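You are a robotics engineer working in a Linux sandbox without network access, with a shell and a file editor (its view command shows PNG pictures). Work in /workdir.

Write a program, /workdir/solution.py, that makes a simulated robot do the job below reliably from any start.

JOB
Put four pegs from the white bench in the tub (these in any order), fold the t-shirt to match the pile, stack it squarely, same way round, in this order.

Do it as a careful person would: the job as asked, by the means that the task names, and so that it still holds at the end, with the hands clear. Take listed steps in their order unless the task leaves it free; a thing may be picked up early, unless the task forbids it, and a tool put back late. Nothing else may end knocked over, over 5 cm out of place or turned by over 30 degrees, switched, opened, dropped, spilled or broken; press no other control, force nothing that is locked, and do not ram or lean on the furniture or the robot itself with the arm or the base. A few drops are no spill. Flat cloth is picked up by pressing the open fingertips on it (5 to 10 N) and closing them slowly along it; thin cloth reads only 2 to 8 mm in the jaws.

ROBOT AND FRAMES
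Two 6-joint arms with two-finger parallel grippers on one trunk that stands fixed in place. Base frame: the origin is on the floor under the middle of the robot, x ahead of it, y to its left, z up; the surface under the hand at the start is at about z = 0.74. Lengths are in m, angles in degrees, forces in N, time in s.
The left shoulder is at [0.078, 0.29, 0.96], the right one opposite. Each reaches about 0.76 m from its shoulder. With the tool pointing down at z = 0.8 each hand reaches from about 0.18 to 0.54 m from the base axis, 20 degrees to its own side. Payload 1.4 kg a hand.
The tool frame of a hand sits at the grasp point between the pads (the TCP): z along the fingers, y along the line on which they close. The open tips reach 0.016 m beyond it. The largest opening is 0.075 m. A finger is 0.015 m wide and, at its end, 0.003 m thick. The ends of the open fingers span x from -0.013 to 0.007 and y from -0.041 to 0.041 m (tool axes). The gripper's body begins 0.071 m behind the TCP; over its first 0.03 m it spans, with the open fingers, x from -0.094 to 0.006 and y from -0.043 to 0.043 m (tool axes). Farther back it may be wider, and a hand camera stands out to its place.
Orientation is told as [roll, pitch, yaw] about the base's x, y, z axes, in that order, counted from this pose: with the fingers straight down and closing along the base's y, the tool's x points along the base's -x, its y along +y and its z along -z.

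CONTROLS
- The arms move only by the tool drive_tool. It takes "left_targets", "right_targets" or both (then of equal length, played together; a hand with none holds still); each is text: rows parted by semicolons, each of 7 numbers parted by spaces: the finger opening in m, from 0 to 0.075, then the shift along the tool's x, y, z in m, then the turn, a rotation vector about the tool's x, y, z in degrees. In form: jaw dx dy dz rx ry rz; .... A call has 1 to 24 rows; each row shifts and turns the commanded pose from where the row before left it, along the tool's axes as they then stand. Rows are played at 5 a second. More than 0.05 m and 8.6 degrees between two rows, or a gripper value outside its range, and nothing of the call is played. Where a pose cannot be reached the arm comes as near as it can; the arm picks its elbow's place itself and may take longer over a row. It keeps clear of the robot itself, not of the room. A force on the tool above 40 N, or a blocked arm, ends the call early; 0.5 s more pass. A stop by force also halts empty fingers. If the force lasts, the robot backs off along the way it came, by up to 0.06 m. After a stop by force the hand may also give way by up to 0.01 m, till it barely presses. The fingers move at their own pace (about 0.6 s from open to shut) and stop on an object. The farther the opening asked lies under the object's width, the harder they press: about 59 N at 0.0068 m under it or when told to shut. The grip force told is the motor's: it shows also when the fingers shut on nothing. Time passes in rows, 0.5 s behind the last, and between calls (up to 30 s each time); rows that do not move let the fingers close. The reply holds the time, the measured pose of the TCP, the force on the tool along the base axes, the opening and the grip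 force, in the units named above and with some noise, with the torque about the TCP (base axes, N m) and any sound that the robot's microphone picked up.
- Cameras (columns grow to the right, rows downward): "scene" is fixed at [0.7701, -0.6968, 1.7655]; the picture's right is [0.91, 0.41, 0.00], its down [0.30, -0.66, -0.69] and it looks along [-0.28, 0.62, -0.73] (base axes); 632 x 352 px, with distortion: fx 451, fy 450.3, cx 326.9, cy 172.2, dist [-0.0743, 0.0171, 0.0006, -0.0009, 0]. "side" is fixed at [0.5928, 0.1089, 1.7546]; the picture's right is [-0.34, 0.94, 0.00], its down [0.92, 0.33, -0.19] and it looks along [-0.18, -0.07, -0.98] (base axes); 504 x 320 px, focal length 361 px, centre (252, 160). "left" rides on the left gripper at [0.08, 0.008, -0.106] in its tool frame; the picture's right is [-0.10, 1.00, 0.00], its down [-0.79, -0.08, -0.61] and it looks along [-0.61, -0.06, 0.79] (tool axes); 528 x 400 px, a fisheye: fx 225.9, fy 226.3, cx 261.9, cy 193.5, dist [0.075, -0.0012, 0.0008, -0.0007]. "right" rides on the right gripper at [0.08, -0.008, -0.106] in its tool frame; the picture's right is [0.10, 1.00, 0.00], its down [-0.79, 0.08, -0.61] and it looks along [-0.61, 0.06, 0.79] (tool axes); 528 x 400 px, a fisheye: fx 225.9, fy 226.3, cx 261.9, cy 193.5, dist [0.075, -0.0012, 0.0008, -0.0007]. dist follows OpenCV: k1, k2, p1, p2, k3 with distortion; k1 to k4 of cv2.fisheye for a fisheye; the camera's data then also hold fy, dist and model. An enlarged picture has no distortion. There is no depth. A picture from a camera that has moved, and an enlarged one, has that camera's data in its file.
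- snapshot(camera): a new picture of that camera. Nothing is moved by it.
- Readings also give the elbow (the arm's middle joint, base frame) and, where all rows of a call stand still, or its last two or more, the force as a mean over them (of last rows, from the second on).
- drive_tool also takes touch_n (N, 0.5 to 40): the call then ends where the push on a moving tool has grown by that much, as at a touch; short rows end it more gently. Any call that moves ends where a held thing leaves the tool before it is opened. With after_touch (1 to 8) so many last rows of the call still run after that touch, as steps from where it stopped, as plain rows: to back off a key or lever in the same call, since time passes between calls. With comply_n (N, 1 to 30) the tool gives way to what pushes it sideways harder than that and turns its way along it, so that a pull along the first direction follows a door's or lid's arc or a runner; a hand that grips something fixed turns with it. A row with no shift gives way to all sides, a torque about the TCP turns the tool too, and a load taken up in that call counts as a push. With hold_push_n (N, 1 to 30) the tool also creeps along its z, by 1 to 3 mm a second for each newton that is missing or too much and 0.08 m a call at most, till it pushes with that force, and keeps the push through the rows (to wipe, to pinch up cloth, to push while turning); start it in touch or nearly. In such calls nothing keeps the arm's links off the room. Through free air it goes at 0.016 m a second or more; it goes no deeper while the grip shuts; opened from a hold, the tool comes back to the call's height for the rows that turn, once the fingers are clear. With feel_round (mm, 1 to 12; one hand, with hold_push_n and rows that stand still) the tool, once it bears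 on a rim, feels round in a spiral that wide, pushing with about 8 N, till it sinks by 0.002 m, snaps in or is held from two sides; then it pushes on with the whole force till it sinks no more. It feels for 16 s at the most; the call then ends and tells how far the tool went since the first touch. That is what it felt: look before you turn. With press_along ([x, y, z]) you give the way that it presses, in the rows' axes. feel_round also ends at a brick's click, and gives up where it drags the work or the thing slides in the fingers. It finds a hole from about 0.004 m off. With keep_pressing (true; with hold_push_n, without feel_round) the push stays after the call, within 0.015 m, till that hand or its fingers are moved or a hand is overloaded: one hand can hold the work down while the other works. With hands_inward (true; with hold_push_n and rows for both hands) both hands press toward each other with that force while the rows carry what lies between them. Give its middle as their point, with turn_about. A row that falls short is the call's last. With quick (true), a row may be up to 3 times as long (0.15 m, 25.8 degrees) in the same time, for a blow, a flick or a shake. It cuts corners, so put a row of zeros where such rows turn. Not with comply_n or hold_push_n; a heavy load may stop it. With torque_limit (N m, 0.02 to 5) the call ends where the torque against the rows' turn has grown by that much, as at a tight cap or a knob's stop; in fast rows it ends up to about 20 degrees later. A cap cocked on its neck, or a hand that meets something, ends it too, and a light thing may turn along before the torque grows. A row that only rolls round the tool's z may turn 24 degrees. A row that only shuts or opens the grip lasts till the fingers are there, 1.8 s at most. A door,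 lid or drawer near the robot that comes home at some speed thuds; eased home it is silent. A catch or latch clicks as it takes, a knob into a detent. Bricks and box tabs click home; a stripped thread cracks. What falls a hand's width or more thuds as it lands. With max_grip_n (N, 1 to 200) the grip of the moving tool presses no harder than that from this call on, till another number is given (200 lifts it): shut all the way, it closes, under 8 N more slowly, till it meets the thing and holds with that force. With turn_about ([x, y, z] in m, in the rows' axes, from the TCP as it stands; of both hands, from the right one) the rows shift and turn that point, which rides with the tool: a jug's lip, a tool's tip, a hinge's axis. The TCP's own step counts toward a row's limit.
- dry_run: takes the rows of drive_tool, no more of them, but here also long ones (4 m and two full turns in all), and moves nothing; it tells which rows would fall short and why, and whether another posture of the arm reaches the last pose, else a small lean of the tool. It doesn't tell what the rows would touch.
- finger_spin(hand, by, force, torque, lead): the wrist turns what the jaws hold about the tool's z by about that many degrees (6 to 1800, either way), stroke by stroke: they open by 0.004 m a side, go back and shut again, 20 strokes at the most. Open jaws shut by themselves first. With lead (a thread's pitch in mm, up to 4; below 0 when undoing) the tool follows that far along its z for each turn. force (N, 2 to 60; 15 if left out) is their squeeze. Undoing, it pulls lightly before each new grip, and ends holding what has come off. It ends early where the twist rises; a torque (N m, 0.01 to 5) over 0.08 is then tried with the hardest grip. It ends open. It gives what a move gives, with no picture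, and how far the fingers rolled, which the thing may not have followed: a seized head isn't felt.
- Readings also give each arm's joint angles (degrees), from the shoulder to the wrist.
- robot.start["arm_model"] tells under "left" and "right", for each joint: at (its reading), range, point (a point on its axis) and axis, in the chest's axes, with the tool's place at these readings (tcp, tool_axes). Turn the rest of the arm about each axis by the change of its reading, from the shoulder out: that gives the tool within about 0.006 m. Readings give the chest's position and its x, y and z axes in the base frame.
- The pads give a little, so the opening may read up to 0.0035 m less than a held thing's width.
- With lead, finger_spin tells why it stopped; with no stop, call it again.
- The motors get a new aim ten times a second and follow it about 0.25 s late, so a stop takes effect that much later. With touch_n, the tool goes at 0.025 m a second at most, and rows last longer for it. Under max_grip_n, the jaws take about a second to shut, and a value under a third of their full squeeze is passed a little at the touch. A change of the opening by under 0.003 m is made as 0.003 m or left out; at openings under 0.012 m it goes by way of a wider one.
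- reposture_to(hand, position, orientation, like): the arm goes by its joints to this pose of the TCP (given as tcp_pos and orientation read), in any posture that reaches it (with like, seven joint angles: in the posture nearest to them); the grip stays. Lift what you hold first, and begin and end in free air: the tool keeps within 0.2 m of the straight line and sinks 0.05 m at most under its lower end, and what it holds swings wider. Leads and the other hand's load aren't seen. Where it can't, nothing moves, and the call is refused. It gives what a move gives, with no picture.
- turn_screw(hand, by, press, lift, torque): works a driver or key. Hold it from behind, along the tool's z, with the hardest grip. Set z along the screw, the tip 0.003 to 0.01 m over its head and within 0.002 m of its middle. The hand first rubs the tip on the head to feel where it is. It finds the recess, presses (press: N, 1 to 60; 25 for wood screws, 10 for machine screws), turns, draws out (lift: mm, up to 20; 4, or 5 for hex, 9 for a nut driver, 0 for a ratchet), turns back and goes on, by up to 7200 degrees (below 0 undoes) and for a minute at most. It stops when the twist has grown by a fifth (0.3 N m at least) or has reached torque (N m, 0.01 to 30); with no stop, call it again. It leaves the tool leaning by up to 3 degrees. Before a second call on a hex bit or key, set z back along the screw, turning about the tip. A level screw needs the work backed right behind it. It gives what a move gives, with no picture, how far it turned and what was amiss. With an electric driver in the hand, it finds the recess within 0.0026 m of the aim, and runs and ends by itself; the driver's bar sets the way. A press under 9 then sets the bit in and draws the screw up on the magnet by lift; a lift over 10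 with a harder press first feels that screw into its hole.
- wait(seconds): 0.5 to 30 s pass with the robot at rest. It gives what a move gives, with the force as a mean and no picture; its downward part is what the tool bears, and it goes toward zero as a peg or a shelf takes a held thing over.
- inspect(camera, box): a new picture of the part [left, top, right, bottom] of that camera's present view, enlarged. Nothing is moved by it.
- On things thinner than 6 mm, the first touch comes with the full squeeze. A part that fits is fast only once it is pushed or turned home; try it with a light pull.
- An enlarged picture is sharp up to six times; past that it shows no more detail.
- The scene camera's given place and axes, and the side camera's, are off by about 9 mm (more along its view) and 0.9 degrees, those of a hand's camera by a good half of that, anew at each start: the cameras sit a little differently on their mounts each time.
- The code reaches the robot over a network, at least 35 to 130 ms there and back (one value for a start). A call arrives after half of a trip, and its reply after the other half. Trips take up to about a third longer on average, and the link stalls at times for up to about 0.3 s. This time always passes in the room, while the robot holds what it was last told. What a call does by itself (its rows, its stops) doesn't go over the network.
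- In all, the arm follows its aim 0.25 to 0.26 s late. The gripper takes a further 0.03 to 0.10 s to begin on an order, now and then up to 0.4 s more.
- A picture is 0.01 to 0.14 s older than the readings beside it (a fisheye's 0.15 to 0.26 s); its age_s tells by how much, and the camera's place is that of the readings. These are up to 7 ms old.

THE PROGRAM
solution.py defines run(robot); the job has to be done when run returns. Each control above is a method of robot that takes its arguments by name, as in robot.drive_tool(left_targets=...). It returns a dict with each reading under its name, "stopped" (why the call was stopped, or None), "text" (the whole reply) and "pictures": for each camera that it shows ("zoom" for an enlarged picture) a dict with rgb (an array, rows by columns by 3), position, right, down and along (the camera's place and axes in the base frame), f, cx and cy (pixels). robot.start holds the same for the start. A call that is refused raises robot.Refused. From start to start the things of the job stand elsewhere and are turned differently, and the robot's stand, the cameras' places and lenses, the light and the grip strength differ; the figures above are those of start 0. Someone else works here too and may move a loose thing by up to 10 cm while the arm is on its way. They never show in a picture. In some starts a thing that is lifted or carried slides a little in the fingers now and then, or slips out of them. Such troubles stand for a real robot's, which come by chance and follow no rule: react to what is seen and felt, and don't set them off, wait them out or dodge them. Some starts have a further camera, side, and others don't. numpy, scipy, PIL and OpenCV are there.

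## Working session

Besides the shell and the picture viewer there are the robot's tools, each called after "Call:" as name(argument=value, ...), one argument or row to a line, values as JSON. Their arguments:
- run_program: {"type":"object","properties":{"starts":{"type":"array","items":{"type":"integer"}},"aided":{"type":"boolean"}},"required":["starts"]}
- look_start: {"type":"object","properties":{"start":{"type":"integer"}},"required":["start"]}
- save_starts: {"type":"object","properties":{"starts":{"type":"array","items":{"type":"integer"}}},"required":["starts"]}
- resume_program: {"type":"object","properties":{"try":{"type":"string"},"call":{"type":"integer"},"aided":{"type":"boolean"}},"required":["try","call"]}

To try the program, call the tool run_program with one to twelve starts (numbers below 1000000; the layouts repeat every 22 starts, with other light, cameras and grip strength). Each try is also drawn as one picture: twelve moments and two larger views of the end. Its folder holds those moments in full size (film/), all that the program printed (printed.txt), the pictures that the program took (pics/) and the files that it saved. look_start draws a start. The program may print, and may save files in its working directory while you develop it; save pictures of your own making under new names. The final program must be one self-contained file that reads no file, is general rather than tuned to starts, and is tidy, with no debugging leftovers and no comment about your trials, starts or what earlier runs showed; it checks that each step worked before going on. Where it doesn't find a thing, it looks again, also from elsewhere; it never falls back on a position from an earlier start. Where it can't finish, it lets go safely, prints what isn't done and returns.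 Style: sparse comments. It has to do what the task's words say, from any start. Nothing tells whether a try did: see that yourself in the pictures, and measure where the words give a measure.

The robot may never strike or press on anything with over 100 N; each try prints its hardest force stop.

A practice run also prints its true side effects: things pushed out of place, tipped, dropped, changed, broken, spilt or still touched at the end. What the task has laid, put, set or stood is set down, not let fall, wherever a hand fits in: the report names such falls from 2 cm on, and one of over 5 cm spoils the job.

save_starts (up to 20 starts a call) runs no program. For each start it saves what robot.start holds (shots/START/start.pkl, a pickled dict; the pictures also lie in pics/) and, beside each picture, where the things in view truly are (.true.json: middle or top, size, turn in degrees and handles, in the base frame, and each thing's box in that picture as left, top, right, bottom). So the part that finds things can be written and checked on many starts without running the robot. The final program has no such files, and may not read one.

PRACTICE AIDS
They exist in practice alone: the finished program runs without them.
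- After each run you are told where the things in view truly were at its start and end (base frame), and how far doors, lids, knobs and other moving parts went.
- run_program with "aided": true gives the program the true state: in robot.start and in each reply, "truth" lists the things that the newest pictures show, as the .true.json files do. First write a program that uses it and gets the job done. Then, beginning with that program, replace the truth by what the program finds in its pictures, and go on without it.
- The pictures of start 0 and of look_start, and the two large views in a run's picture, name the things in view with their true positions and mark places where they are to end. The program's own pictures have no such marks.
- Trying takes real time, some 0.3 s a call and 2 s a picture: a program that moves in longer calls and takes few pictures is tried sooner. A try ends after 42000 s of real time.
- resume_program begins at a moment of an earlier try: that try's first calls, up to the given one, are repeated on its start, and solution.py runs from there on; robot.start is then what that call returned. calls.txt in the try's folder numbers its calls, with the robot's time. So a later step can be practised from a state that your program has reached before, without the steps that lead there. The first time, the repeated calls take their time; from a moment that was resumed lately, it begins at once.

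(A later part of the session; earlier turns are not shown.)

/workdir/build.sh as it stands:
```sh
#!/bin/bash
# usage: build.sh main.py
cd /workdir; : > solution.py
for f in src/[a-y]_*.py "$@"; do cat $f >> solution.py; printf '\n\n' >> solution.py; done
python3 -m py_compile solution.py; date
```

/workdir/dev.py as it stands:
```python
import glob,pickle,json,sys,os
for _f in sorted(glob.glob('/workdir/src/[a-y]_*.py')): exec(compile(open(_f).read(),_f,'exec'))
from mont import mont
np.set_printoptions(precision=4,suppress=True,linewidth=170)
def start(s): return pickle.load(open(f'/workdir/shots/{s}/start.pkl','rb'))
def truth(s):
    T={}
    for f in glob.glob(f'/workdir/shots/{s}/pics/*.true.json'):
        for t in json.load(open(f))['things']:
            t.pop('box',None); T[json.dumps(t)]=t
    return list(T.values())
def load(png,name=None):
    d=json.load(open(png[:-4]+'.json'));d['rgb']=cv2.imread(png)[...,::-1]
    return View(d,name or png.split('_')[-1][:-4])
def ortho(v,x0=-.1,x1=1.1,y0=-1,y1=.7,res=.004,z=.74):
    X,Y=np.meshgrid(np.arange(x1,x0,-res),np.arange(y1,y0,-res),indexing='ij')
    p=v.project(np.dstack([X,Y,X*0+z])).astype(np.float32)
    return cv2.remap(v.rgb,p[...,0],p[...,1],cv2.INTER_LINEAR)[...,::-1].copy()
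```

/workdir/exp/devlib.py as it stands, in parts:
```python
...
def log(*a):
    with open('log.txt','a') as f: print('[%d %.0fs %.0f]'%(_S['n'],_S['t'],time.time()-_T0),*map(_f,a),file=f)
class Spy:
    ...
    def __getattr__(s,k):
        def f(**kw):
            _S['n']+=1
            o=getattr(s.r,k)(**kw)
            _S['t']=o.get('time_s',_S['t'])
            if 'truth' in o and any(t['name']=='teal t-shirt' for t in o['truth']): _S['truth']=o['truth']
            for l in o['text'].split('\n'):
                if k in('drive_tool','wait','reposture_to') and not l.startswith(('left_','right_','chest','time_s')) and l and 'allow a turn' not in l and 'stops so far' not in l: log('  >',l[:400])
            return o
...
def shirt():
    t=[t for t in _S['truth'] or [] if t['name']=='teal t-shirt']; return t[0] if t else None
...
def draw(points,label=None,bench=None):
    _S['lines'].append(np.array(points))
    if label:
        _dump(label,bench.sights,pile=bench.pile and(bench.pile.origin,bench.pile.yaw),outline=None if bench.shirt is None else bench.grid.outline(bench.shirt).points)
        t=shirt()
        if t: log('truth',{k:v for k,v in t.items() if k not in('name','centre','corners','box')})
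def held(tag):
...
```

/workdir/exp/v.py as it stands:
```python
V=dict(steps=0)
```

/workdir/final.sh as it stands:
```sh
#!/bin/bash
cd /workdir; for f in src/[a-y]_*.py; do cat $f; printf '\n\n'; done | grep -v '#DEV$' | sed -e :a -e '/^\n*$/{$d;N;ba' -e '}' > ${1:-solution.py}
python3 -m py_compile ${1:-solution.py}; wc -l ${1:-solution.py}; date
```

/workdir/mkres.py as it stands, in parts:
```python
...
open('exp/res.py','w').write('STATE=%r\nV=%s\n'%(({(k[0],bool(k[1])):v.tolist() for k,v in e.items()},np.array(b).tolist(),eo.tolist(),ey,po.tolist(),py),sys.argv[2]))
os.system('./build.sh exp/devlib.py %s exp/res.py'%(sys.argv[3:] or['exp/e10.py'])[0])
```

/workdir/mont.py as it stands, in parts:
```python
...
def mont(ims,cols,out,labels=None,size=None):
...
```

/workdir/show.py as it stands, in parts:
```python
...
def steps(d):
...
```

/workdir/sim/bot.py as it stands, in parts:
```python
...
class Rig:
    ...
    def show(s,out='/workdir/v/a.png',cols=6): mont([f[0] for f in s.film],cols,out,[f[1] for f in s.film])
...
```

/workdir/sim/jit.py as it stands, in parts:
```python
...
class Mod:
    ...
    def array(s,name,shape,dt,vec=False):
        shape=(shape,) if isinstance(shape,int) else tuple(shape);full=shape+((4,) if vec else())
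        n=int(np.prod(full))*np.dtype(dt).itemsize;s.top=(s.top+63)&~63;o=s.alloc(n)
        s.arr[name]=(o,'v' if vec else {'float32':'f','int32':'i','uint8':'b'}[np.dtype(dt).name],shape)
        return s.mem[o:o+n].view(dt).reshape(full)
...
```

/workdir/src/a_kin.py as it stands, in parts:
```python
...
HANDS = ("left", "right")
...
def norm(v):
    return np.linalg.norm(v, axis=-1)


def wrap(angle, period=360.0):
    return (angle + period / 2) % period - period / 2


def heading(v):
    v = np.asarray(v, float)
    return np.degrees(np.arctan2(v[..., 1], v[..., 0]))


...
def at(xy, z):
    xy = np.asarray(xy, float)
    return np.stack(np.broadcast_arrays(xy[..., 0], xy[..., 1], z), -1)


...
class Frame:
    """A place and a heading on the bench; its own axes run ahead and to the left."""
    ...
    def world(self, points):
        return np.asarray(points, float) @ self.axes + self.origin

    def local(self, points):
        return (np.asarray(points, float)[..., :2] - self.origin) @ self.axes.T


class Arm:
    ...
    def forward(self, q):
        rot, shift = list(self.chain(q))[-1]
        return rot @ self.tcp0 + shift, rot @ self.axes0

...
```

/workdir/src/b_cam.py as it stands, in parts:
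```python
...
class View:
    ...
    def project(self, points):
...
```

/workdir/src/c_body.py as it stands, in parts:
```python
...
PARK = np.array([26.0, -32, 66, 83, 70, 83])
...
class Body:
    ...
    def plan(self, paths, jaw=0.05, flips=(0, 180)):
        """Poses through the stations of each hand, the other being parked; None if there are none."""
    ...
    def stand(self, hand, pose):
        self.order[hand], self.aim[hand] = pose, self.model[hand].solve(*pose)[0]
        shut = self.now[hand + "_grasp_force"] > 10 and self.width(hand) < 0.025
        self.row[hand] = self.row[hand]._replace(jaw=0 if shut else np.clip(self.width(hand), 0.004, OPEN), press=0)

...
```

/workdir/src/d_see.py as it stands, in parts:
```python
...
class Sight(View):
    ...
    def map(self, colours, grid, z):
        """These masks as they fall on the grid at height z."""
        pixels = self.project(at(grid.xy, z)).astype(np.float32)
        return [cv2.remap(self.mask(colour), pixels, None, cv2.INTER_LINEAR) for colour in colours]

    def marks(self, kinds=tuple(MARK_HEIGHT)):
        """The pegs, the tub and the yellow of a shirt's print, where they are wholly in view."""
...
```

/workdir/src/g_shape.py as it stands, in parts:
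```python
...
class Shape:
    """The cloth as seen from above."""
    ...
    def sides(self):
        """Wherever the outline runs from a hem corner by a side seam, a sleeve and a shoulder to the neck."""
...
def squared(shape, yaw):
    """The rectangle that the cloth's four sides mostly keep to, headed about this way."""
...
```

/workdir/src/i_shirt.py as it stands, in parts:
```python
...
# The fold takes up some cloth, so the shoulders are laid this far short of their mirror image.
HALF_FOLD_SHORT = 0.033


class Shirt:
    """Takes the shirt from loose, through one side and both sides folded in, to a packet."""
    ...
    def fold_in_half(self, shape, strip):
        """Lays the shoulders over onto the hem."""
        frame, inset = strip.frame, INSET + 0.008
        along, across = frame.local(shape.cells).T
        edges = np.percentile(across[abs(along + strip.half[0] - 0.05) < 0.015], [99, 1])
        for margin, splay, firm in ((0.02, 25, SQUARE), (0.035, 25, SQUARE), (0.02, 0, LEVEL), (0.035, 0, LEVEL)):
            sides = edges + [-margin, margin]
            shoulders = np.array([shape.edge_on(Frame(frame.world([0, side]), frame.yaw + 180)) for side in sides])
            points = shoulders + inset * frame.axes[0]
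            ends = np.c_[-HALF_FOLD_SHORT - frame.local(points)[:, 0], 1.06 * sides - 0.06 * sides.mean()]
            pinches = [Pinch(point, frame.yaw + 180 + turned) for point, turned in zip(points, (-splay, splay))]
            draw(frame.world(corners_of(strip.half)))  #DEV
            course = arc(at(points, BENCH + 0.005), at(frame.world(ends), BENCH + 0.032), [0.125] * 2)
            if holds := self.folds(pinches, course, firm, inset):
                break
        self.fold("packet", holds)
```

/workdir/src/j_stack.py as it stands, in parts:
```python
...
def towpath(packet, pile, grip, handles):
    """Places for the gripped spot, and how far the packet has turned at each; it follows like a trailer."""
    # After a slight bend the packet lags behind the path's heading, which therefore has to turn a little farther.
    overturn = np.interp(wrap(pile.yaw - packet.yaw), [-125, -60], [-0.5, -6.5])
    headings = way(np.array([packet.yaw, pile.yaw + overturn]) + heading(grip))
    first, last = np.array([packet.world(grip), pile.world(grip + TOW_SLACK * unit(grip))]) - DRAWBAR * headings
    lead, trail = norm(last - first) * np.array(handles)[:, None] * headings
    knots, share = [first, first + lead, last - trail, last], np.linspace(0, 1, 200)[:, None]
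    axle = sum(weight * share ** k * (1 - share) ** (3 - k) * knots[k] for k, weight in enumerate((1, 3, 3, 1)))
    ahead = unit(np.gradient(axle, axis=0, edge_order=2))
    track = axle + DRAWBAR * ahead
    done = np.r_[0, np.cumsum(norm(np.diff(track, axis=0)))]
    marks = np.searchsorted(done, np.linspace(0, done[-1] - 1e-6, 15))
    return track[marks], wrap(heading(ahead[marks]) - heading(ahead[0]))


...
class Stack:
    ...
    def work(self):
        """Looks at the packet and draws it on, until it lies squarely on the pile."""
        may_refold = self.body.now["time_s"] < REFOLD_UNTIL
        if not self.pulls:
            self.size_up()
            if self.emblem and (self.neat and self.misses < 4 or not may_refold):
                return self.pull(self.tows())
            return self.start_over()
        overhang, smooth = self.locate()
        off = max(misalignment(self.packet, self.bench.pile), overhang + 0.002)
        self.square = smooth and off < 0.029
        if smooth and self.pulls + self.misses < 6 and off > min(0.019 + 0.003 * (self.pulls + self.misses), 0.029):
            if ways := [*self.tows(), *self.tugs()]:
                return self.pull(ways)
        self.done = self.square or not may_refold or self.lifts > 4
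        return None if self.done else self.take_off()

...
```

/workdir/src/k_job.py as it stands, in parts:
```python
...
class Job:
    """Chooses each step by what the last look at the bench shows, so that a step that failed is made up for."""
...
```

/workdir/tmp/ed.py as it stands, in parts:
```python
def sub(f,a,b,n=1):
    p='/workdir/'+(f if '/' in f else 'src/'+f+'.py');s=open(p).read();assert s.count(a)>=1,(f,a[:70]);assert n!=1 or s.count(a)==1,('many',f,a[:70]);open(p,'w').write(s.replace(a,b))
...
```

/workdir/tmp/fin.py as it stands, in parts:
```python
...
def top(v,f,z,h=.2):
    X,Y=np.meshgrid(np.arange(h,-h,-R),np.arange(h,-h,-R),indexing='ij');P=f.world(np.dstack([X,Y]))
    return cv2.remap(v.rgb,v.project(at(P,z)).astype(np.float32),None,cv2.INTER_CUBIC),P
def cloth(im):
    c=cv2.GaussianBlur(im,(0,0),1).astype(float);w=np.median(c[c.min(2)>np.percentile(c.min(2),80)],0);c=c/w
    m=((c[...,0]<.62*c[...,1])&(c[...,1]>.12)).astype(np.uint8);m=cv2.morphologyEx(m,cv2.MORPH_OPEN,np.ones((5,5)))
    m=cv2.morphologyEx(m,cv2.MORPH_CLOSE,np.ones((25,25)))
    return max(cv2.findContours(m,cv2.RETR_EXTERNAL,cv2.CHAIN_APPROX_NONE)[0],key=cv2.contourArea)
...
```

View /workdir/v/a.png

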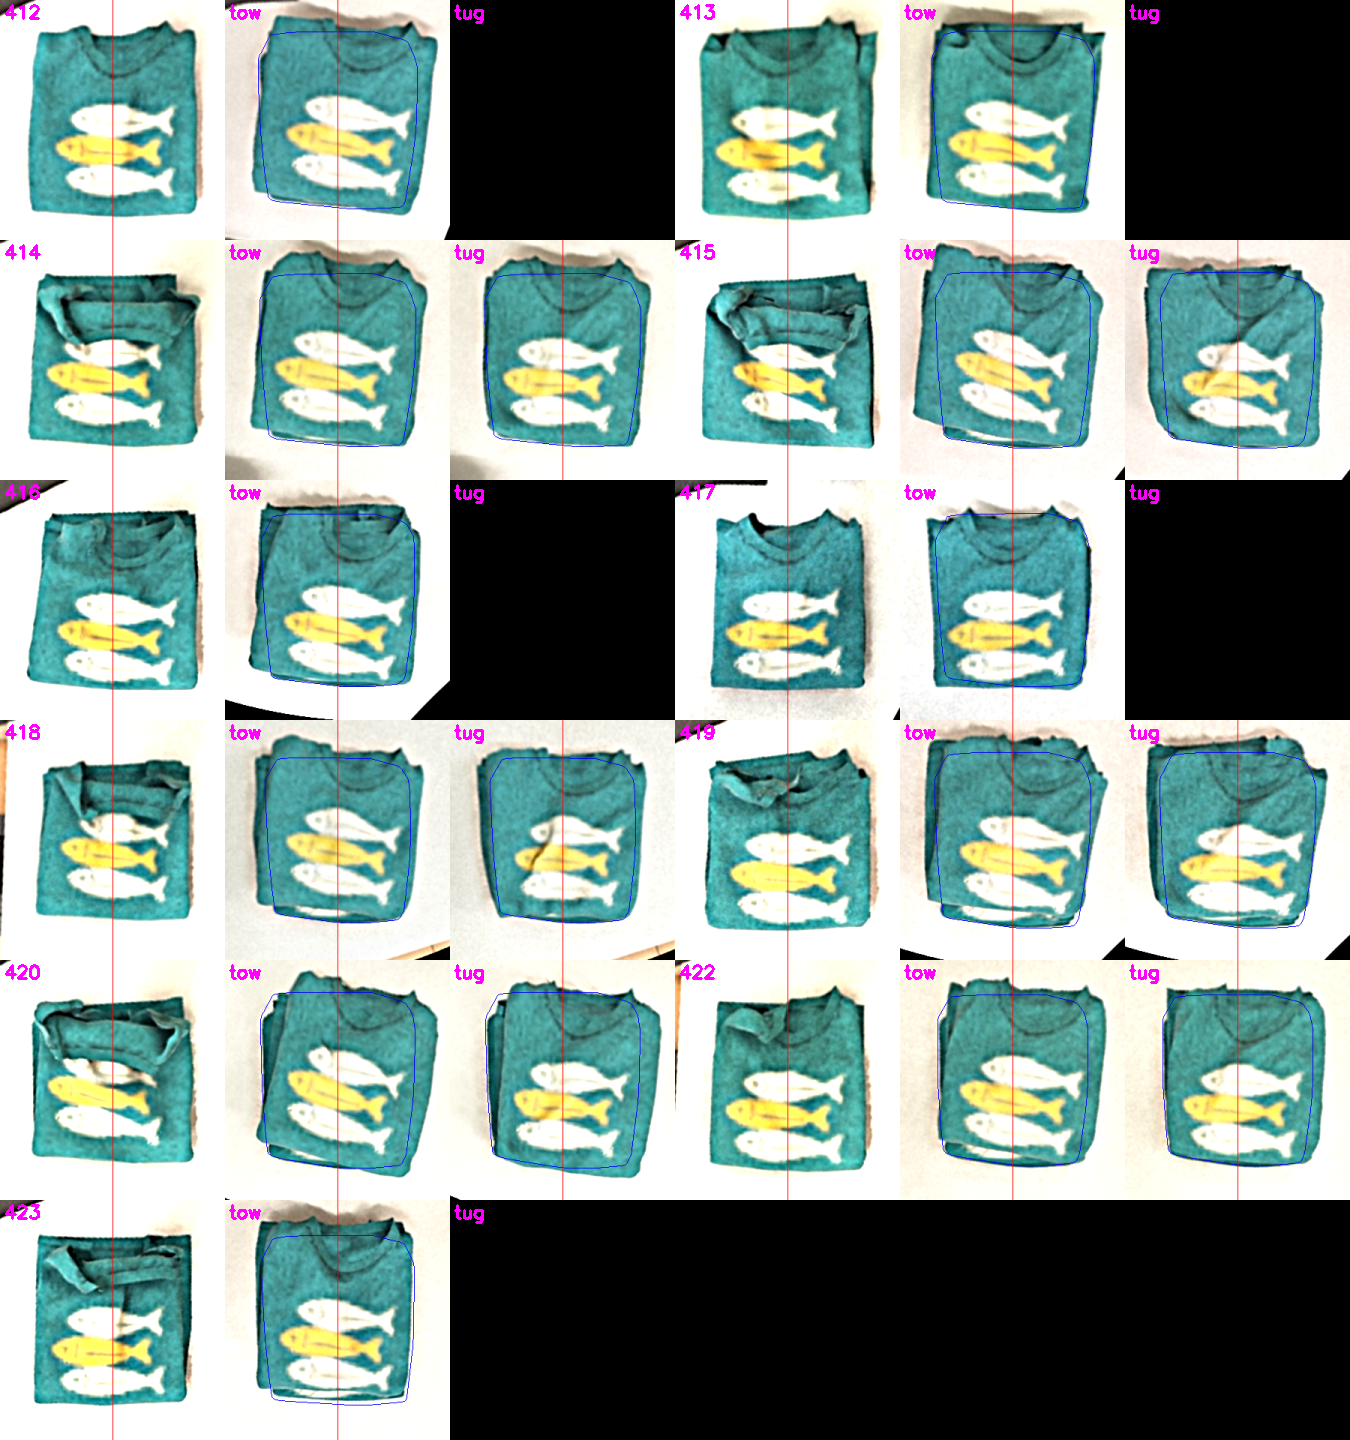

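```bash
cd /workdir; export OPENBLAS_NUM_THREADS=1; cat show.py | head -40; grep -n "PRINT_PLACE\|MARK_" solution.py; sed -n 806,835p solution.py; grep -n "def squared" -A22 solution.py
```

```text
# usage: show.py dir... [res=] [cols=] [only=labels] [cam=]
exec(open('/workdir/dev.py').read())
def log(*a): pass
def steps(d):
    out=[]
    import io
    with io.BytesIO(b''.join(open(p,'rb').read() for p in sorted(glob.glob(d+'/steps*.pkl')))) as f:
        while True:
            try: s=pickle.load(f)
            except Exception: return out
            S=[]
            for v in s['sights']:
                o=Sight.__new__(Sight);o.__dict__.update(v);h,w=o.rgb.shape[:2];o.masks={'clear':np.unpackbits(v['clear'])[:h*w].reshape(h,w).astype(np.float32)}
                patch=o.project(at(Grid((0.3,-0.65),(0.8,0.4),0.02).xy,BENCH));patch=o.rgb[tuple(patch[o.inside(patch)].astype(int).T[::-1])];patch=patch if len(patch)>20 else o.rgb[::8,::8].reshape(-1,3)
                o.white=np.median(patch[patch.min(1)>=np.percentile(patch.min(1),80)],0);o.colour=np.moveaxis(o.rgb/np.float32(np.maximum(o.white,1)),-1,0);S.append(o)
            s['sights']=S;out.append(s)
def top(s,box=(.17,.85,-.36,.38),res=.004,z=.75,cam=None,lines=True):
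    X,Y=np.meshgrid(np.arange(box[1],box[0],-res),np.arange(box[3],box[2],-res),indexing='ij');im=np.zeros(X.shape+(3,),np.uint8)
    for v in s['sights'][::-1]:
        if cam and v.name!=cam: continue
        p=v.project(np.dstack([X,Y,X*0+z])).astype(np.float32);m=cv2.remap(v.masks['clear'],p,None,1)>(.5 if not cam else -1)
        im[m]=np.clip(cv2.remap(v.rgb,p,None,cv2.INTER_CUBIC)[m]/v.white*235,0,255)[:,::-1]
    px=lambda p:np.int32((np.array([box[1],box[3]])-np.array(p)[:,:2])[:,::-1]/res)
    if lines:
        for l in s['lines']: cv2.polylines(im,[px(l)],len(l)==4 or len(l)>30,(0,255,255) if len(l)==2 else(0,0,255))
        if s.get('pile'): cv2.polylines(im,[px(Frame(*s['pile']).world(corners_of(PILE_HALF)))],True,(255,0,0))
    return im
if __name__=='__main__':
    K=dict(res=.004,cols=10,only=None,cam=None,box=(.17,.85,-.36,.38),z=.75,lines=True);K.update({a.split('=')[0]:eval(a.split('=')[1]) for a in sys.argv[1:] if '=' in a});ims=[];L=[]
    for d in [a for a in sys.argv[1:] if '=' not in a]:
        for s in steps(d):
            if 'pile' not in s or K['only'] and s['label'] not in K['only']: continue
            b=K['box']
            if s['label']=='push' or s['label']=='end' and s['outline'] is None: b=(b[0],b[1],s['pile'][0][1]-(b[3]-b[2])/2,s['pile'][0][1]+(b[3]-b[2])/2)
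            ims.append(top(s,b,K['res'],K['z'],K['cam'],K['lines']));L.append(d.rstrip('/').split('/')[-1].split('start')[-1]+' '+s['label'])
    mont(ims,K['cols'],'/workdir/v/a.png',L)
637:MARK_HEIGHT = {"peg": BENCH + 0.008, "tub": BENCH + 0.028, "print": BENCH + 0.04}
809:    def marks(self, kinds=tuple(MARK_HEIGHT)):
819:                hull = self.ground(cv2.convexHull(ring)[:, 0], MARK_HEIGHT[kind])
829:                    ray = unit(at(centre, MARK_HEIGHT[kind]) - self.pos) @ self.axes
932:            places = np.array([at(xy, MARK_HEIGHT[kind]) for kind, xy in things])
964:PRINT_PLACE = -0.04
1107:        printed = beyond(points, Frame((PRINT_PLACE, 0), 0), (0.058, 0.07)) < 0
1124:            guesses = [Frame(f.origin - PRINT_PLACE * way(f.yaw + side), f.yaw + side)
1919:        prints = [Frame(sight.ground(sight.project(at(mark.frame.origin, MARK_HEIGHT["print"])), top),
1939:        due = Frame(box.frame.world([PRINT_PLACE, 0]), box.frame.yaw)
1944:            extra = max(box.frame.local(mark.origin)[0] - PRINT_PLACE + PILE_HALF[0] - box.half[0], 0)
        pixels = self.project(at(grid.xy, z)).astype(np.float32)
        return [cv2.remap(self.mask(colour), pixels, None, cv2.INTER_LINEAR) for colour in colours]

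    def marks(self, kinds=tuple(MARK_HEIGHT)):
        """The pegs, the tub and the yellow of a shirt's print, where they are wholly in view."""
        found = []
        for kind in kinds:
            mask = morph(self.mask(kind), cv2.MORPH_CLOSE, 2).astype(np.uint8)
            for ring in cv2.findContours(mask, cv2.RETR_EXTERNAL, cv2.CHAIN_APPROX_NONE)[0]:
                ring = ring[:, 0]
                if len(ring) < 14 or not self.inside(ring, 2).all() \
                        or not self.mask("clear")[tuple(ring.T[::-1])].all():
                    continue
                hull = self.ground(cv2.convexHull(ring)[:, 0], MARK_HEIGHT[kind])
                box, (length, width) = box_of(hull)
                fits = {"peg": 0.05 < length < 0.115 and 0.007 < width < 0.048,
                        "tub": 0.11 < length < 0.22 and 0.085 < width < 0.19,
                        "print": 0.09 < length < 0.18 and 0.018 < width < 0.06}[kind]
                if fits and 0.1 < box.origin[0] < 0.9 and abs(box.origin[1]) < 0.8 \
                        and self.local_rays(ring)[:, 2].min() > 0.52:
                    mass = cv2.moments(np.float32(hull * 1000))
                    centre = np.array([mass["m10"], mass["m01"]]) / mass["m00"] / 1000
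                    yaw = heading([mass["mu20"] - mass["mu02"], 2 * mass["mu11"]]) / 2
                    ray = unit(at(centre, MARK_HEIGHT[kind]) - self.pos) @ self.axes
                    found.append(Mark(kind, Frame(centre, yaw), ray))
        return found


def footprint(sights, colour, grid, heights, unseen=0.0):
    """How surely each cell has the colour at all these heights; steep views count the most."""
1473:def squared(shape, yaw):
1474-    """The rectangle that the cloth's four sides mostly keep to, headed about this way."""
1475-    best = None
1476-    for trial in yaw + np.arange(-40, 40.1, 1):
1477-        local = Frame((0, 0), trial).local(shape.points)
1478-        sides = np.round((heading(shape.outline.normals) - trial) / 90).astype(int) % 4
1479-        depth = (local * way(90 * sides)).sum(1)
1480-        lines = np.array([np.median(np.r_[depth[sides == k], (local @ way(90 * k)).max()]) for k in range(4)])
1481-        misfit = np.minimum(abs(depth - lines[sides]), 0.02).mean()
1482-        if best is None or misfit < best[0]:
1483-            middle = Frame((0, 0), trial).world((lines[:2] - lines[2:]) / 2)
1484-            best = misfit, Frame(middle, trial), (lines[:2] + lines[2:]) / 2
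1485-    _, frame, half = best
1486-    inside = (beyond(shape.cells, frame, half) < 0).mean()
1487-    return Box(frame, half, beyond(shape.points, frame, half).max(), shape.area * inside / (4 * half.prod()))
1488-
1489-
1490-# ---------------------------------------------------------------- holding cloth
1491-
1492-ARM_LENGTH = 0.732
1493-PINCH_SWEEP = 0.018
1494-PINCH_DEPTH = 0.002
1495-PINCH_PRESS = 5.0
```

```bash
cd /workdir; export OPENBLAS_NUM_THREADS=1; cat > tmp/hf.py <<'EOF'
exec(open('/workdir/show.py').read().split("if __name__")[0])
ims=[];L=[];R=.0015
def framed(vs,f,z):
    X,Y=np.meshgrid(np.arange(.27,-.27,-R),np.arange(.15,-.15,-R),indexing='ij');P=at(f.world(np.dstack([X,Y])),z)
    v=vs;im=cv2.remap(v.rgb,v.project(P).astype(np.float32),None,cv2.INTER_CUBIC).astype(np.float32);im=cv2.GaussianBlur(im,(0,0),.7);im=im+1.0*(im-cv2.GaussianBlur(im,(0,0),7));g=np.median(im[(abs(X-.12)<.08)&(abs(Y)<.08)][:,1])
    im=np.clip(im*150/g,0,255).astype(np.uint8)[...,::-1].copy();cv2.line(im,(100,0),(100,400),(0,0,255));return im
px=lambda f,p:np.int32(([.27,.15]-f.local(p))[:,::-1]/R)
for d in DIRS:
    S=steps(d);name=d.split('start')[-1]
    k=[i for i,s in enumerate(S) if s['label']=='packet'][-1]
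    st=[s for s in S[:k] if s['label']=='fold'][-1]
    C=[l for l in st['lines'] if len(l)==4][-1];pin=[l for l in st['lines'] if len(l)==2][-1]
    f=Frame(C.mean(0),90+wrap(heading(C[0]-C[1])-90,90))
    v=max(st['sights'],key=lambda v:{'side':3,'scene':1,'left':2,'right':0}[v.name])
    a=framed(v,f,.748);b=framed(S[k]['sights'][-1],f,.752)
    for im in (a,b):
        cv2.polylines(im,[px(f,st['outline'])],True,(255,0,0));[cv2.circle(im,tuple(map(int,p)),3,(0,0,255),-1) for p in px(f,pin)]
    o=f.local(st['outline']);e=lambda x:(o[abs(o[:,0]-x)<.015,1].max()+o[abs(o[:,0]-x)<.015,1].min())/2
    m=[m for m in S[k]['sights'][-1].marks(['print'])]
    print(name,f.origin,round(f.yaw),'mid',np.array([e(x) for x in(-.17,-.09,0,.09,.17)]),'pinch',f.local(pin)[:,1],f.local(pin)[:,0])
    ims+=[a,b];L+=[name+v.name,'']
mont(ims,8,'/workdir/v/a.png',L)
EOF
(echo "DIRS=['runs/040_start%d'%s for s in range(400,412)]"; cat tmp/hf.py) | python3 -
```

```text
400 [ 0.3985 -0.0396] 89 mid [ 0.0022 -0.0005 -0.0015 -0.0009  0.    ] pinch [ 0.0763 -0.0697] [-0.1988 -0.2083]
401 [ 0.404  -0.0401] 88 mid [ 0.0021  0.0014 -0.0007 -0.0014 -0.0007] pinch [ 0.0754 -0.0695] [-0.2058 -0.2068]
402 [ 0.413  -0.0355] 90 mid [ 0.0015 -0.0006  0.0002 -0.0006 -0.0014] pinch [ 0.076  -0.0717] [-0.1985 -0.2105]
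403 [ 0.4044 -0.041 ] 91 mid [ 0.0029 -0.0009 -0.0037 -0.0031  0.0032] pinch [ 0.0796 -0.0725] [-0.1947 -0.2002]
404 [ 0.4234 -0.0524] 88 mid [ 0.001  -0.0014 -0.0001 -0.0008 -0.0007] pinch [ 0.0743 -0.0718] [-0.1932 -0.2004]
405 [ 0.409  -0.0398] 91 mid [ 0.002   0.0003 -0.0009 -0.001  -0.0008] pinch [ 0.0743 -0.0708] [-0.1931 -0.2075]
406 [ 0.4065 -0.0425] 87 mid [-0.0048  0.0008  0.0045  0.0012 -0.0005] pinch [ 0.0636 -0.0779] [-0.2042 -0.206 ]
407 [ 0.4026 -0.0536] 89 mid [-0.0011 -0.0015 -0.0015  0.0001  0.0015] pinch [ 0.0714 -0.0717] [-0.1996 -0.2123]
408 [0.4198 0.0093] 89 mid [ 0.001  -0.0007 -0.0003  0.0008  0.0007] pinch [ 0.0766 -0.0723] [-0.1966 -0.2121]
409 [ 0.4098 -0.037 ] 92 mid [-0.      0.0013  0.0002 -0.0016 -0.0012] pinch [ 0.0791 -0.0761] [-0.2035 -0.1999]
410 [ 0.41   -0.0408] 90 mid [ 0.0013 -0.0015 -0.0015 -0.0002  0.0005] pinch [ 0.082 -0.079] [-0.1962 -0.2022]
411 [ 0.4115 -0.0424] 93 mid [ 0.0044  0.001  -0.0012 -0.0017  0.0002] pinch [ 0.0751 -0.0621] [-0.1942 -0.2044]
```

View /workdir/v/a.png

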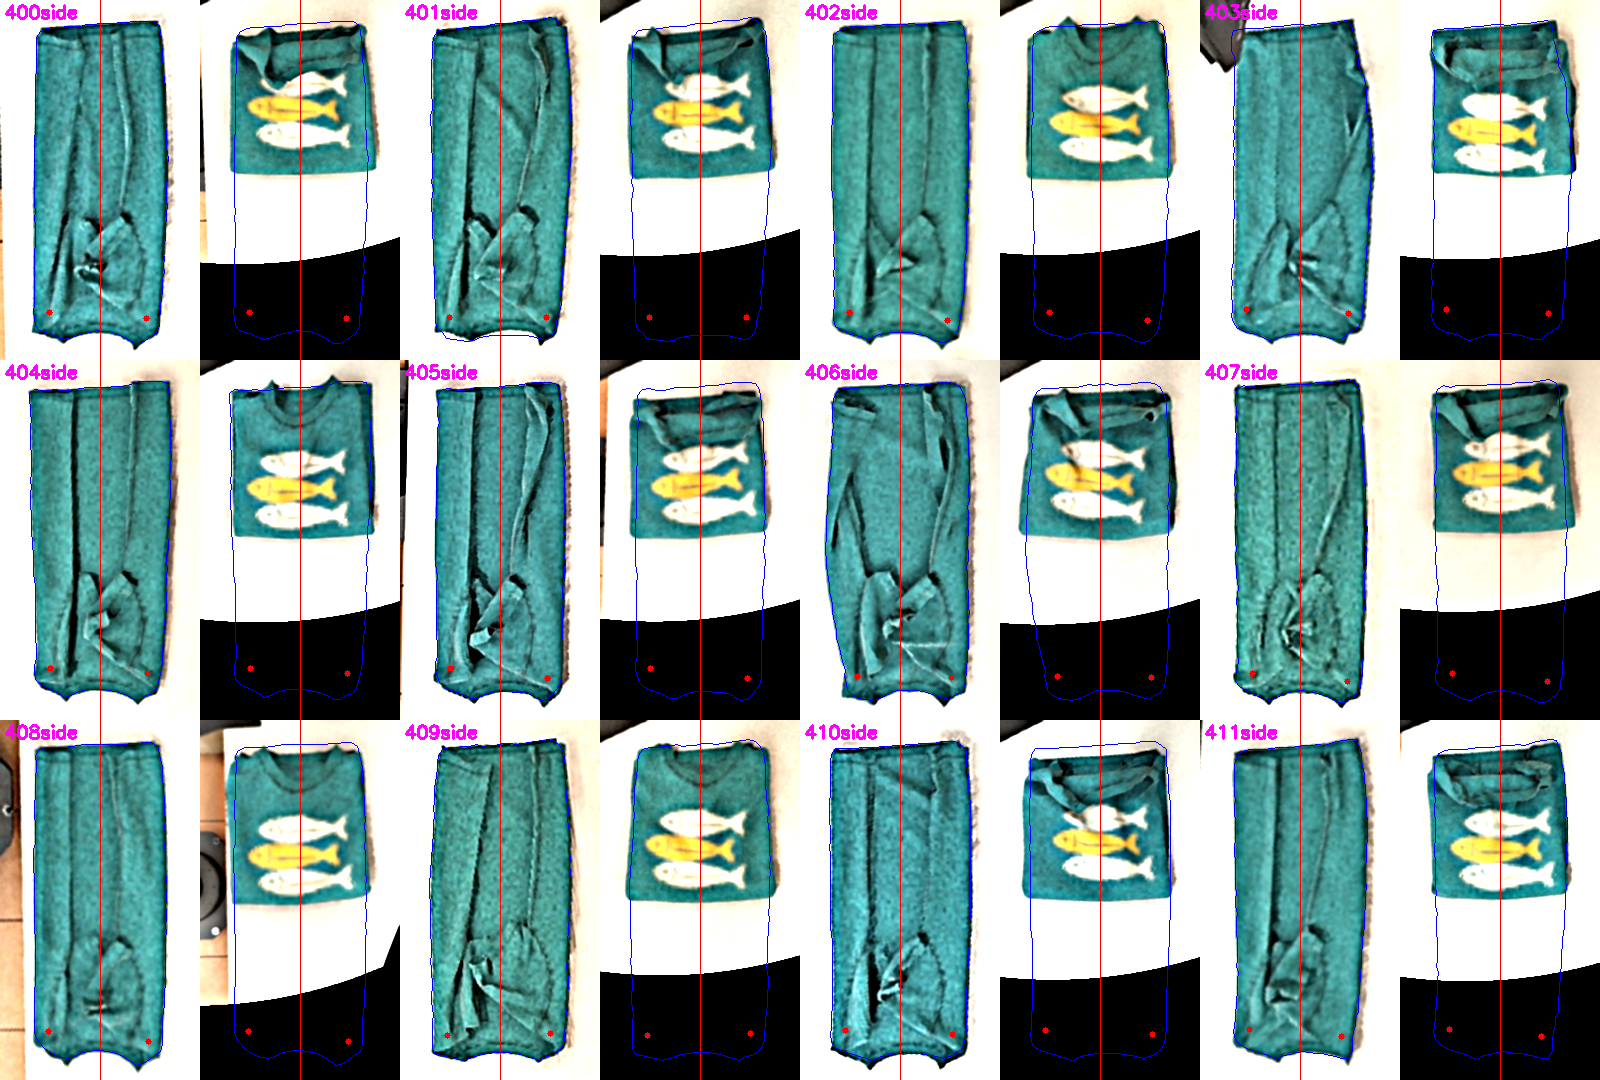

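```bash
cd /workdir; export OPENBLAS_NUM_THREADS=1; cat > tmp/hf2.py <<'EOF'
exec(open('/workdir/tmp/fin.py').read().split('for d in DIRS')[0])
ims=[];L=[]
def own(v,f,z,yaw0):
    im,P=top(v,f,z,.3);c=cloth(im)[:,0];pts=P[c[:,1],c[:,0]]
    (cx,cy),(w,h),ang=cv2.minAreaRect(np.float32(pts*1000));return Frame((cx/1000,cy/1000),yaw0+wrap(ang-yaw0,90))
for d in DIRS:
    F=sorted(glob.glob(d+'/pics/*_right.json'));J=[json.load(open(f)) for f in F];park=np.array(J[-1]['position'])
    o=[(f,j) for f,j in zip(F,J) if np.linalg.norm(j['position']-park)>.03 and j['position'][2]>1.14 and int(f.split('/')[-1][:3])>100]
    k=max(i for i,(f,j) in enumerate(o) if j['position'][1]>-.2);n=int(o[k][0].split('/')[-1][:3])
    c=[f for f in sorted(glob.glob(d+'/pics/*_side.png')) or sorted(glob.glob(d+'/pics/*_scene.png')) if int(f.split('/')[-1][:3])<n]
    v=load(c[-2]);f=own(v,Frame((.46,-.03),0),.748,90);im=top(v,f,.748,.27)[0]
    im=cv2.GaussianBlur(im.astype(np.float32),(0,0),.7);im=im+1.0*(im-cv2.GaussianBlur(im,(0,0),7));im=np.clip(im*150/np.median(im[150:400,200:340,1]),0,255).astype(np.uint8)[...,::-1].copy()
    cv2.line(im,(270,0),(270,540),(0,0,255));ims.append(im[20:,140:400]);L.append(d[-3:]+v.name)
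mont(ims,6,'/workdir/v/a.png',L)
EOF
(echo "DIRS=['runs/042_start%d'%s for s in range(412,424) if s!=421]"; cat tmp/hf2.py) | python3 - ; for s in $(seq 400 411); do grep -E " one side " runs/040_start$s/log.txt | tail -1| cut -c1-200; done
```

```text
[230 339s 1965] one side [-0.003  0.006 -0.001] [-0.001  0.003] 0.4717 [0.01, 0.0]
[215 327s 2172] one side [-0.016  0.005  0.007] [-0.003  0.002] 0.4685 [0.0106, 0.0]
[179 278s 2142] one side [0.    0.01  0.006] [0.002 0.005] 0.4684 [0.0101, 0.0]
[202 300s 2054] one side [-0.014  0.004  0.005] [ 0.011 -0.   ] 0.4743 [0.0063, 0.0]
[240 387s 3217] one side [ 0.003 -0.004 -0.007] [-0.002  0.008] 0.4621 [0.0076, 0.0]
[197 300s 2814] one side [ 0.005 -0.005  0.008] [-0.004  0.005] 0.4652 [0.0081, 0.0]
[446 755s 6603] one side [ 0.002  0.008 -0.   ] [0.004 0.   ] 0.4713 [0.005, 0.0]
[221 357s 3180] one side [-0.    -0.001  0.004] [-0.004  0.004] 0.4713 [0.0103, 0.0]
[205 329s 3065] one side [ 0.008 -0.003  0.001] [0.003 0.013] 0.4654 [0.0085, 0.0]
[276 429s 3510] one side [-0.015  0.008  0.001] [-0.009 -0.002] 0.4714 [0.0091, 0.0]
[188 290s 2229] one side [0.    0.004 0.01 ] [0.011 0.   ] 0.4717 [0.0104, 0.0]
[185 285s 2006] one side [-0.009  0.005  0.012] [-0.002  0.007] 0.4667 [0.009, 0.0]
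```

View /workdir/v/a.png

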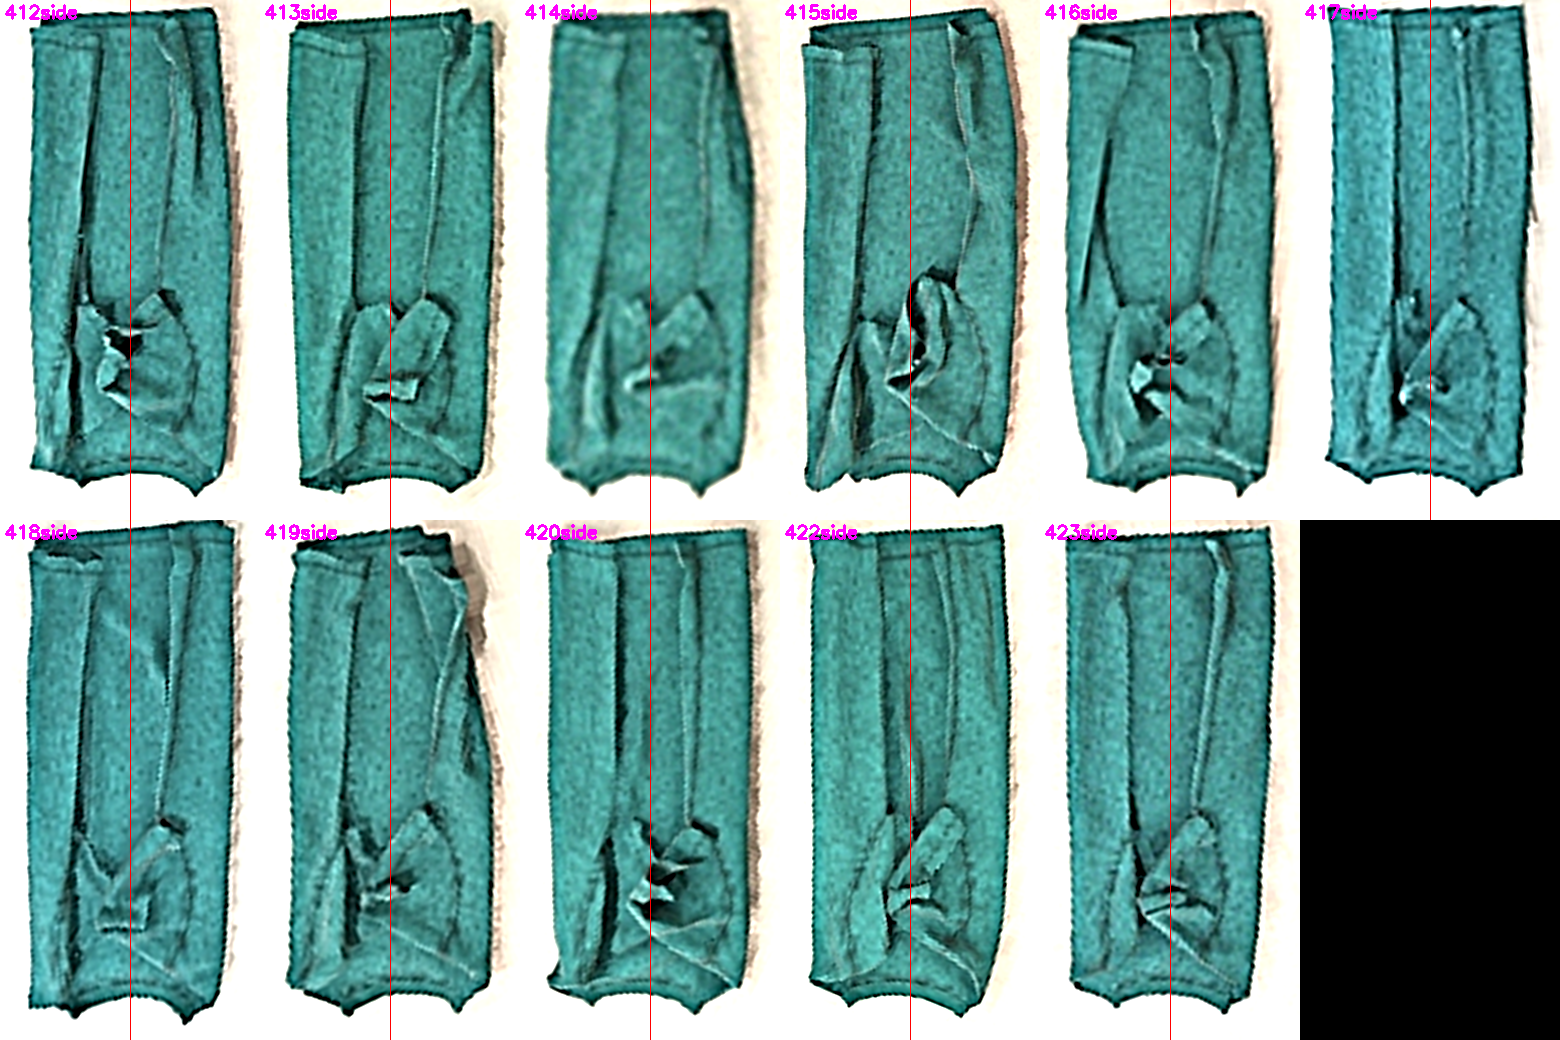

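```bash
cd /workdir; export OPENBLAS_NUM_THREADS=1; cat tmp/ed.py; python3 - <<'EOF'
exec(open('/workdir/tmp/ed.py').read())
sub('i_shirt',"HALF_FOLD_SHORT = 0.033\n","HALF_FOLD_SHORT = 0.033\n# Towing draws the upper half to the right, so the shoulders are laid this far left of the middle.\nHALF_FOLD_ASIDE = 0.011\n")
sub('i_shirt',"1.06 * sides - 0.06 * sides.mean()]","HALF_FOLD_ASIDE + 1.06 * (sides - sides.mean())]")
sub('j_stack',"[-0.5, -6.5])","[0, -3])")
sub('j_stack',"off > min(0.019 + 0.003 * (self.pulls + self.misses), 0.029):","off > 0.016 + 0.002 * (self.pulls + self.misses):")
EOF
cat > tmp/hf3.py <<'EOF'
exec(open('/workdir/show.py').read().split("if __name__")[0])
draw=lambda *a:0;_S={};V={}
for s in range(400,412):
    d='runs/040_start%d'%s;S=steps(d);k=[i for i,s in enumerate(S) if s['label']=='packet'][-1];st=[s for s in S[:k] if s['label']=='fold'][-1]
    class R: start=dict(pickle.load(open(d+'/rec.pkl','rb'))[0],pictures={})
    J=Job(R);B=J.bench;m,e,b,eo,ey,po,py=pickle.load(open(d+'/state.pkl','rb'))
    for h,x in zip(HANDS,b): J.body.arm[h].bias=np.array(x);J.body.stand(h,J.body.model[h].forward(PARK))
    out=[]
    for dx in (0,-.02,-.035):
        mask=np.zeros(B.grid.xy.shape[:2],np.uint8);o=(st['outline']+[dx,0]-B.grid.xy[0,0])/B.grid.step;cv2.fillPoly(mask,[np.int32(np.round(o[:,::-1]))],1)
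        sh=Shape(B.grid,mask>0);box=squared(sh,90)
        for HALF_FOLD_ASIDE in (.003,.011):
            n=[0];f0=Shirt.folds
            def folds(*a): n[0]+=1;return f0(J.shirt,*a)
            J.shirt.folds=folds;J.shirt.fold=lambda stage,holds:out.append((n[0],round(float(min([h.plan.cost for h in holds]+[99])),2)))
            J.shirt.fold_in_half(sh,box)
    print(s,box.frame.origin,out,flush=True)
EOF
timeout 560 python3 - < tmp/hf3.py
```

```text
def sub(f,a,b,n=1):
    p='/workdir/'+(f if '/' in f else 'src/'+f+'.py');s=open(p).read();assert s.count(a)>=1,(f,a[:70]);assert n!=1 or s.count(a)==1,('many',f,a[:70]);open(p,'w').write(s.replace(a,b))
def cut(f,a,b,new):
    p='/workdir/'+(f if '/' in f else 'src/'+f+'.py');s=open(p).read();i=s.index(a);j=s.index(b,i) if b else len(s);open(p,'w').write(s[:i]+new+s[j:])
400 [ 0.3641 -0.0396] [(1, 1.93), (1, 1.9), (1, 1.8), (1, 1.77), (1, 1.66), (1, 1.76)]
401 [ 0.3696 -0.0412] [(1, 1.97), (1, 1.94), (1, 1.81), (1, 1.78), (1, 1.68), (1, 1.65)]
402 [ 0.3785 -0.0364] [(1, 2.13), (1, 2.1), (1, 1.9), (1, 1.88), (1, 1.83), (1, 1.79)]
403 [ 0.3696 -0.042 ] [(1, 1.96), (1, 1.93), (1, 1.87), (1, 1.77), (1, 1.87), (1, 8.99)]
404 [ 0.3886 -0.0525] [(1, 2.21), (1, 2.19), (1, 1.91), (1, 1.87), (1, 1.79), (1, 1.74)]
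405 [ 0.3745 -0.0407] [(1, 2.15), (1, 2.14), (1, 1.91), (1, 1.9), (1, 1.83), (1, 1.87)]
406 [ 0.3712 -0.0434] [(1, 2.06), (1, 2.05), (1, 1.88), (1, 1.83), (1, 1.72), (1, 1.69)]
407 [ 0.368  -0.0543] [(1, 2.1), (1, 2.07), (1, 1.9), (1, 1.88), (1, 1.71), (1, 1.66)]
408 [0.385  0.0088] [(1, 2.34), (1, 2.31), (1, 2.0), (1, 1.95), (1, 2.32), (1, 2.3)]
409 [ 0.3752 -0.0375] [(1, 2.23), (1, 2.2), (1, 1.92), (1, 1.88), (1, 1.87), (1, 1.85)]
410 [ 0.3755 -0.041 ] [(1, 2.02), (1, 1.96), (1, 1.86), (1, 1.78), (1, 8.52), (1, 8.55)]
411 [ 0.377  -0.0426] [(1, 2.4), (1, 2.38), (1, 2.19), (1, 2.22), (1, 2.0), (1, 2.0)]
```

```bash
cd /workdir; python3 - <<'EOF'
exec(open('/workdir/tmp/ed.py').read())
sub('exp/devlib.py',"            for l in o['text'].split('\\n'):","            if P:=[t for t in o.get('truth') or [] if t['name'].startswith('folded')]: _S['pile']=(_S['n'],[(t['centre'],t['yaw']) for t in P])\n            for l in o['text'].split('\\n'):")
sub('exp/devlib.py',"        if t: log('truth',{k:v for k,v in t.items() if k not in('name','centre','corners','box')})","        if t and label in('packet','lies','end'): log('truth',label,repr(dict({k:v for k,v in t.items() if k not in('name','box')},pile=_S.get('pile'))))")
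EOF
echo 'V=dict(limit=8500)' > exp/v.py; grep -n "#DEV" src/k_job.py; ./build.sh exp/devlib.py exp/main.py exp/v.py; grep -n "truth" solution.py | cut -c1-150
```

```text
34:            if not in_time(self): return  #DEV
48:            log("FAIL", trouble if isinstance(trouble, Failure) else traceback.format_exc())  #DEV
56:            log("STEP", step.__qualname__, self.shirt.stage); checkpoint(self)  #DEV
75:    robot = Spy(robot)  #DEV
77:    prepare(job)  #DEV
82:    finish(job, undone)  #DEV
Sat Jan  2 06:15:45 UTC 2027
2173:_T0=time.time(); _S={'t':0,'n':0,'truth':None,'lines':[]}
2182:        s.r=r; s.start=dict(r.start); s.Refused=r.Refused; _S['truth']=r.start.get('truth'); _S['robot']=s
2189:            if 'truth' in o and any(t['name']=='teal t-shirt' for t in o['truth']): _S['truth']=o['truth']
2190:            if P:=[t for t in o.get('truth') or [] if t['name'].startswith('folded')]: _S['pile']=(_S['n'],[(t['centre'],t['yaw']) for t in P])
2198:        _REC.append((name,{k:v for k,v in now.items() if k not in('pictures','truth')},now['pictures'][name]))
2201:    t=[t for t in _S['truth'] or [] if t['name']=='teal t-shirt']; return t[0] if t else None
2205:    with open('steps%02d.pkl'%(_S['k']//6),'ab') as f: pickle.dump(dict(label=label,n=_S['n'],t=_S['t'],sights=V,lines=_S['lines'],truth=shirt(),
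2212:        if t and label in('packet','lies','end'): log('truth',label,repr(dict({k:v for k,v in t.items() if k not in('name','box')},pile=_S.get('p
```

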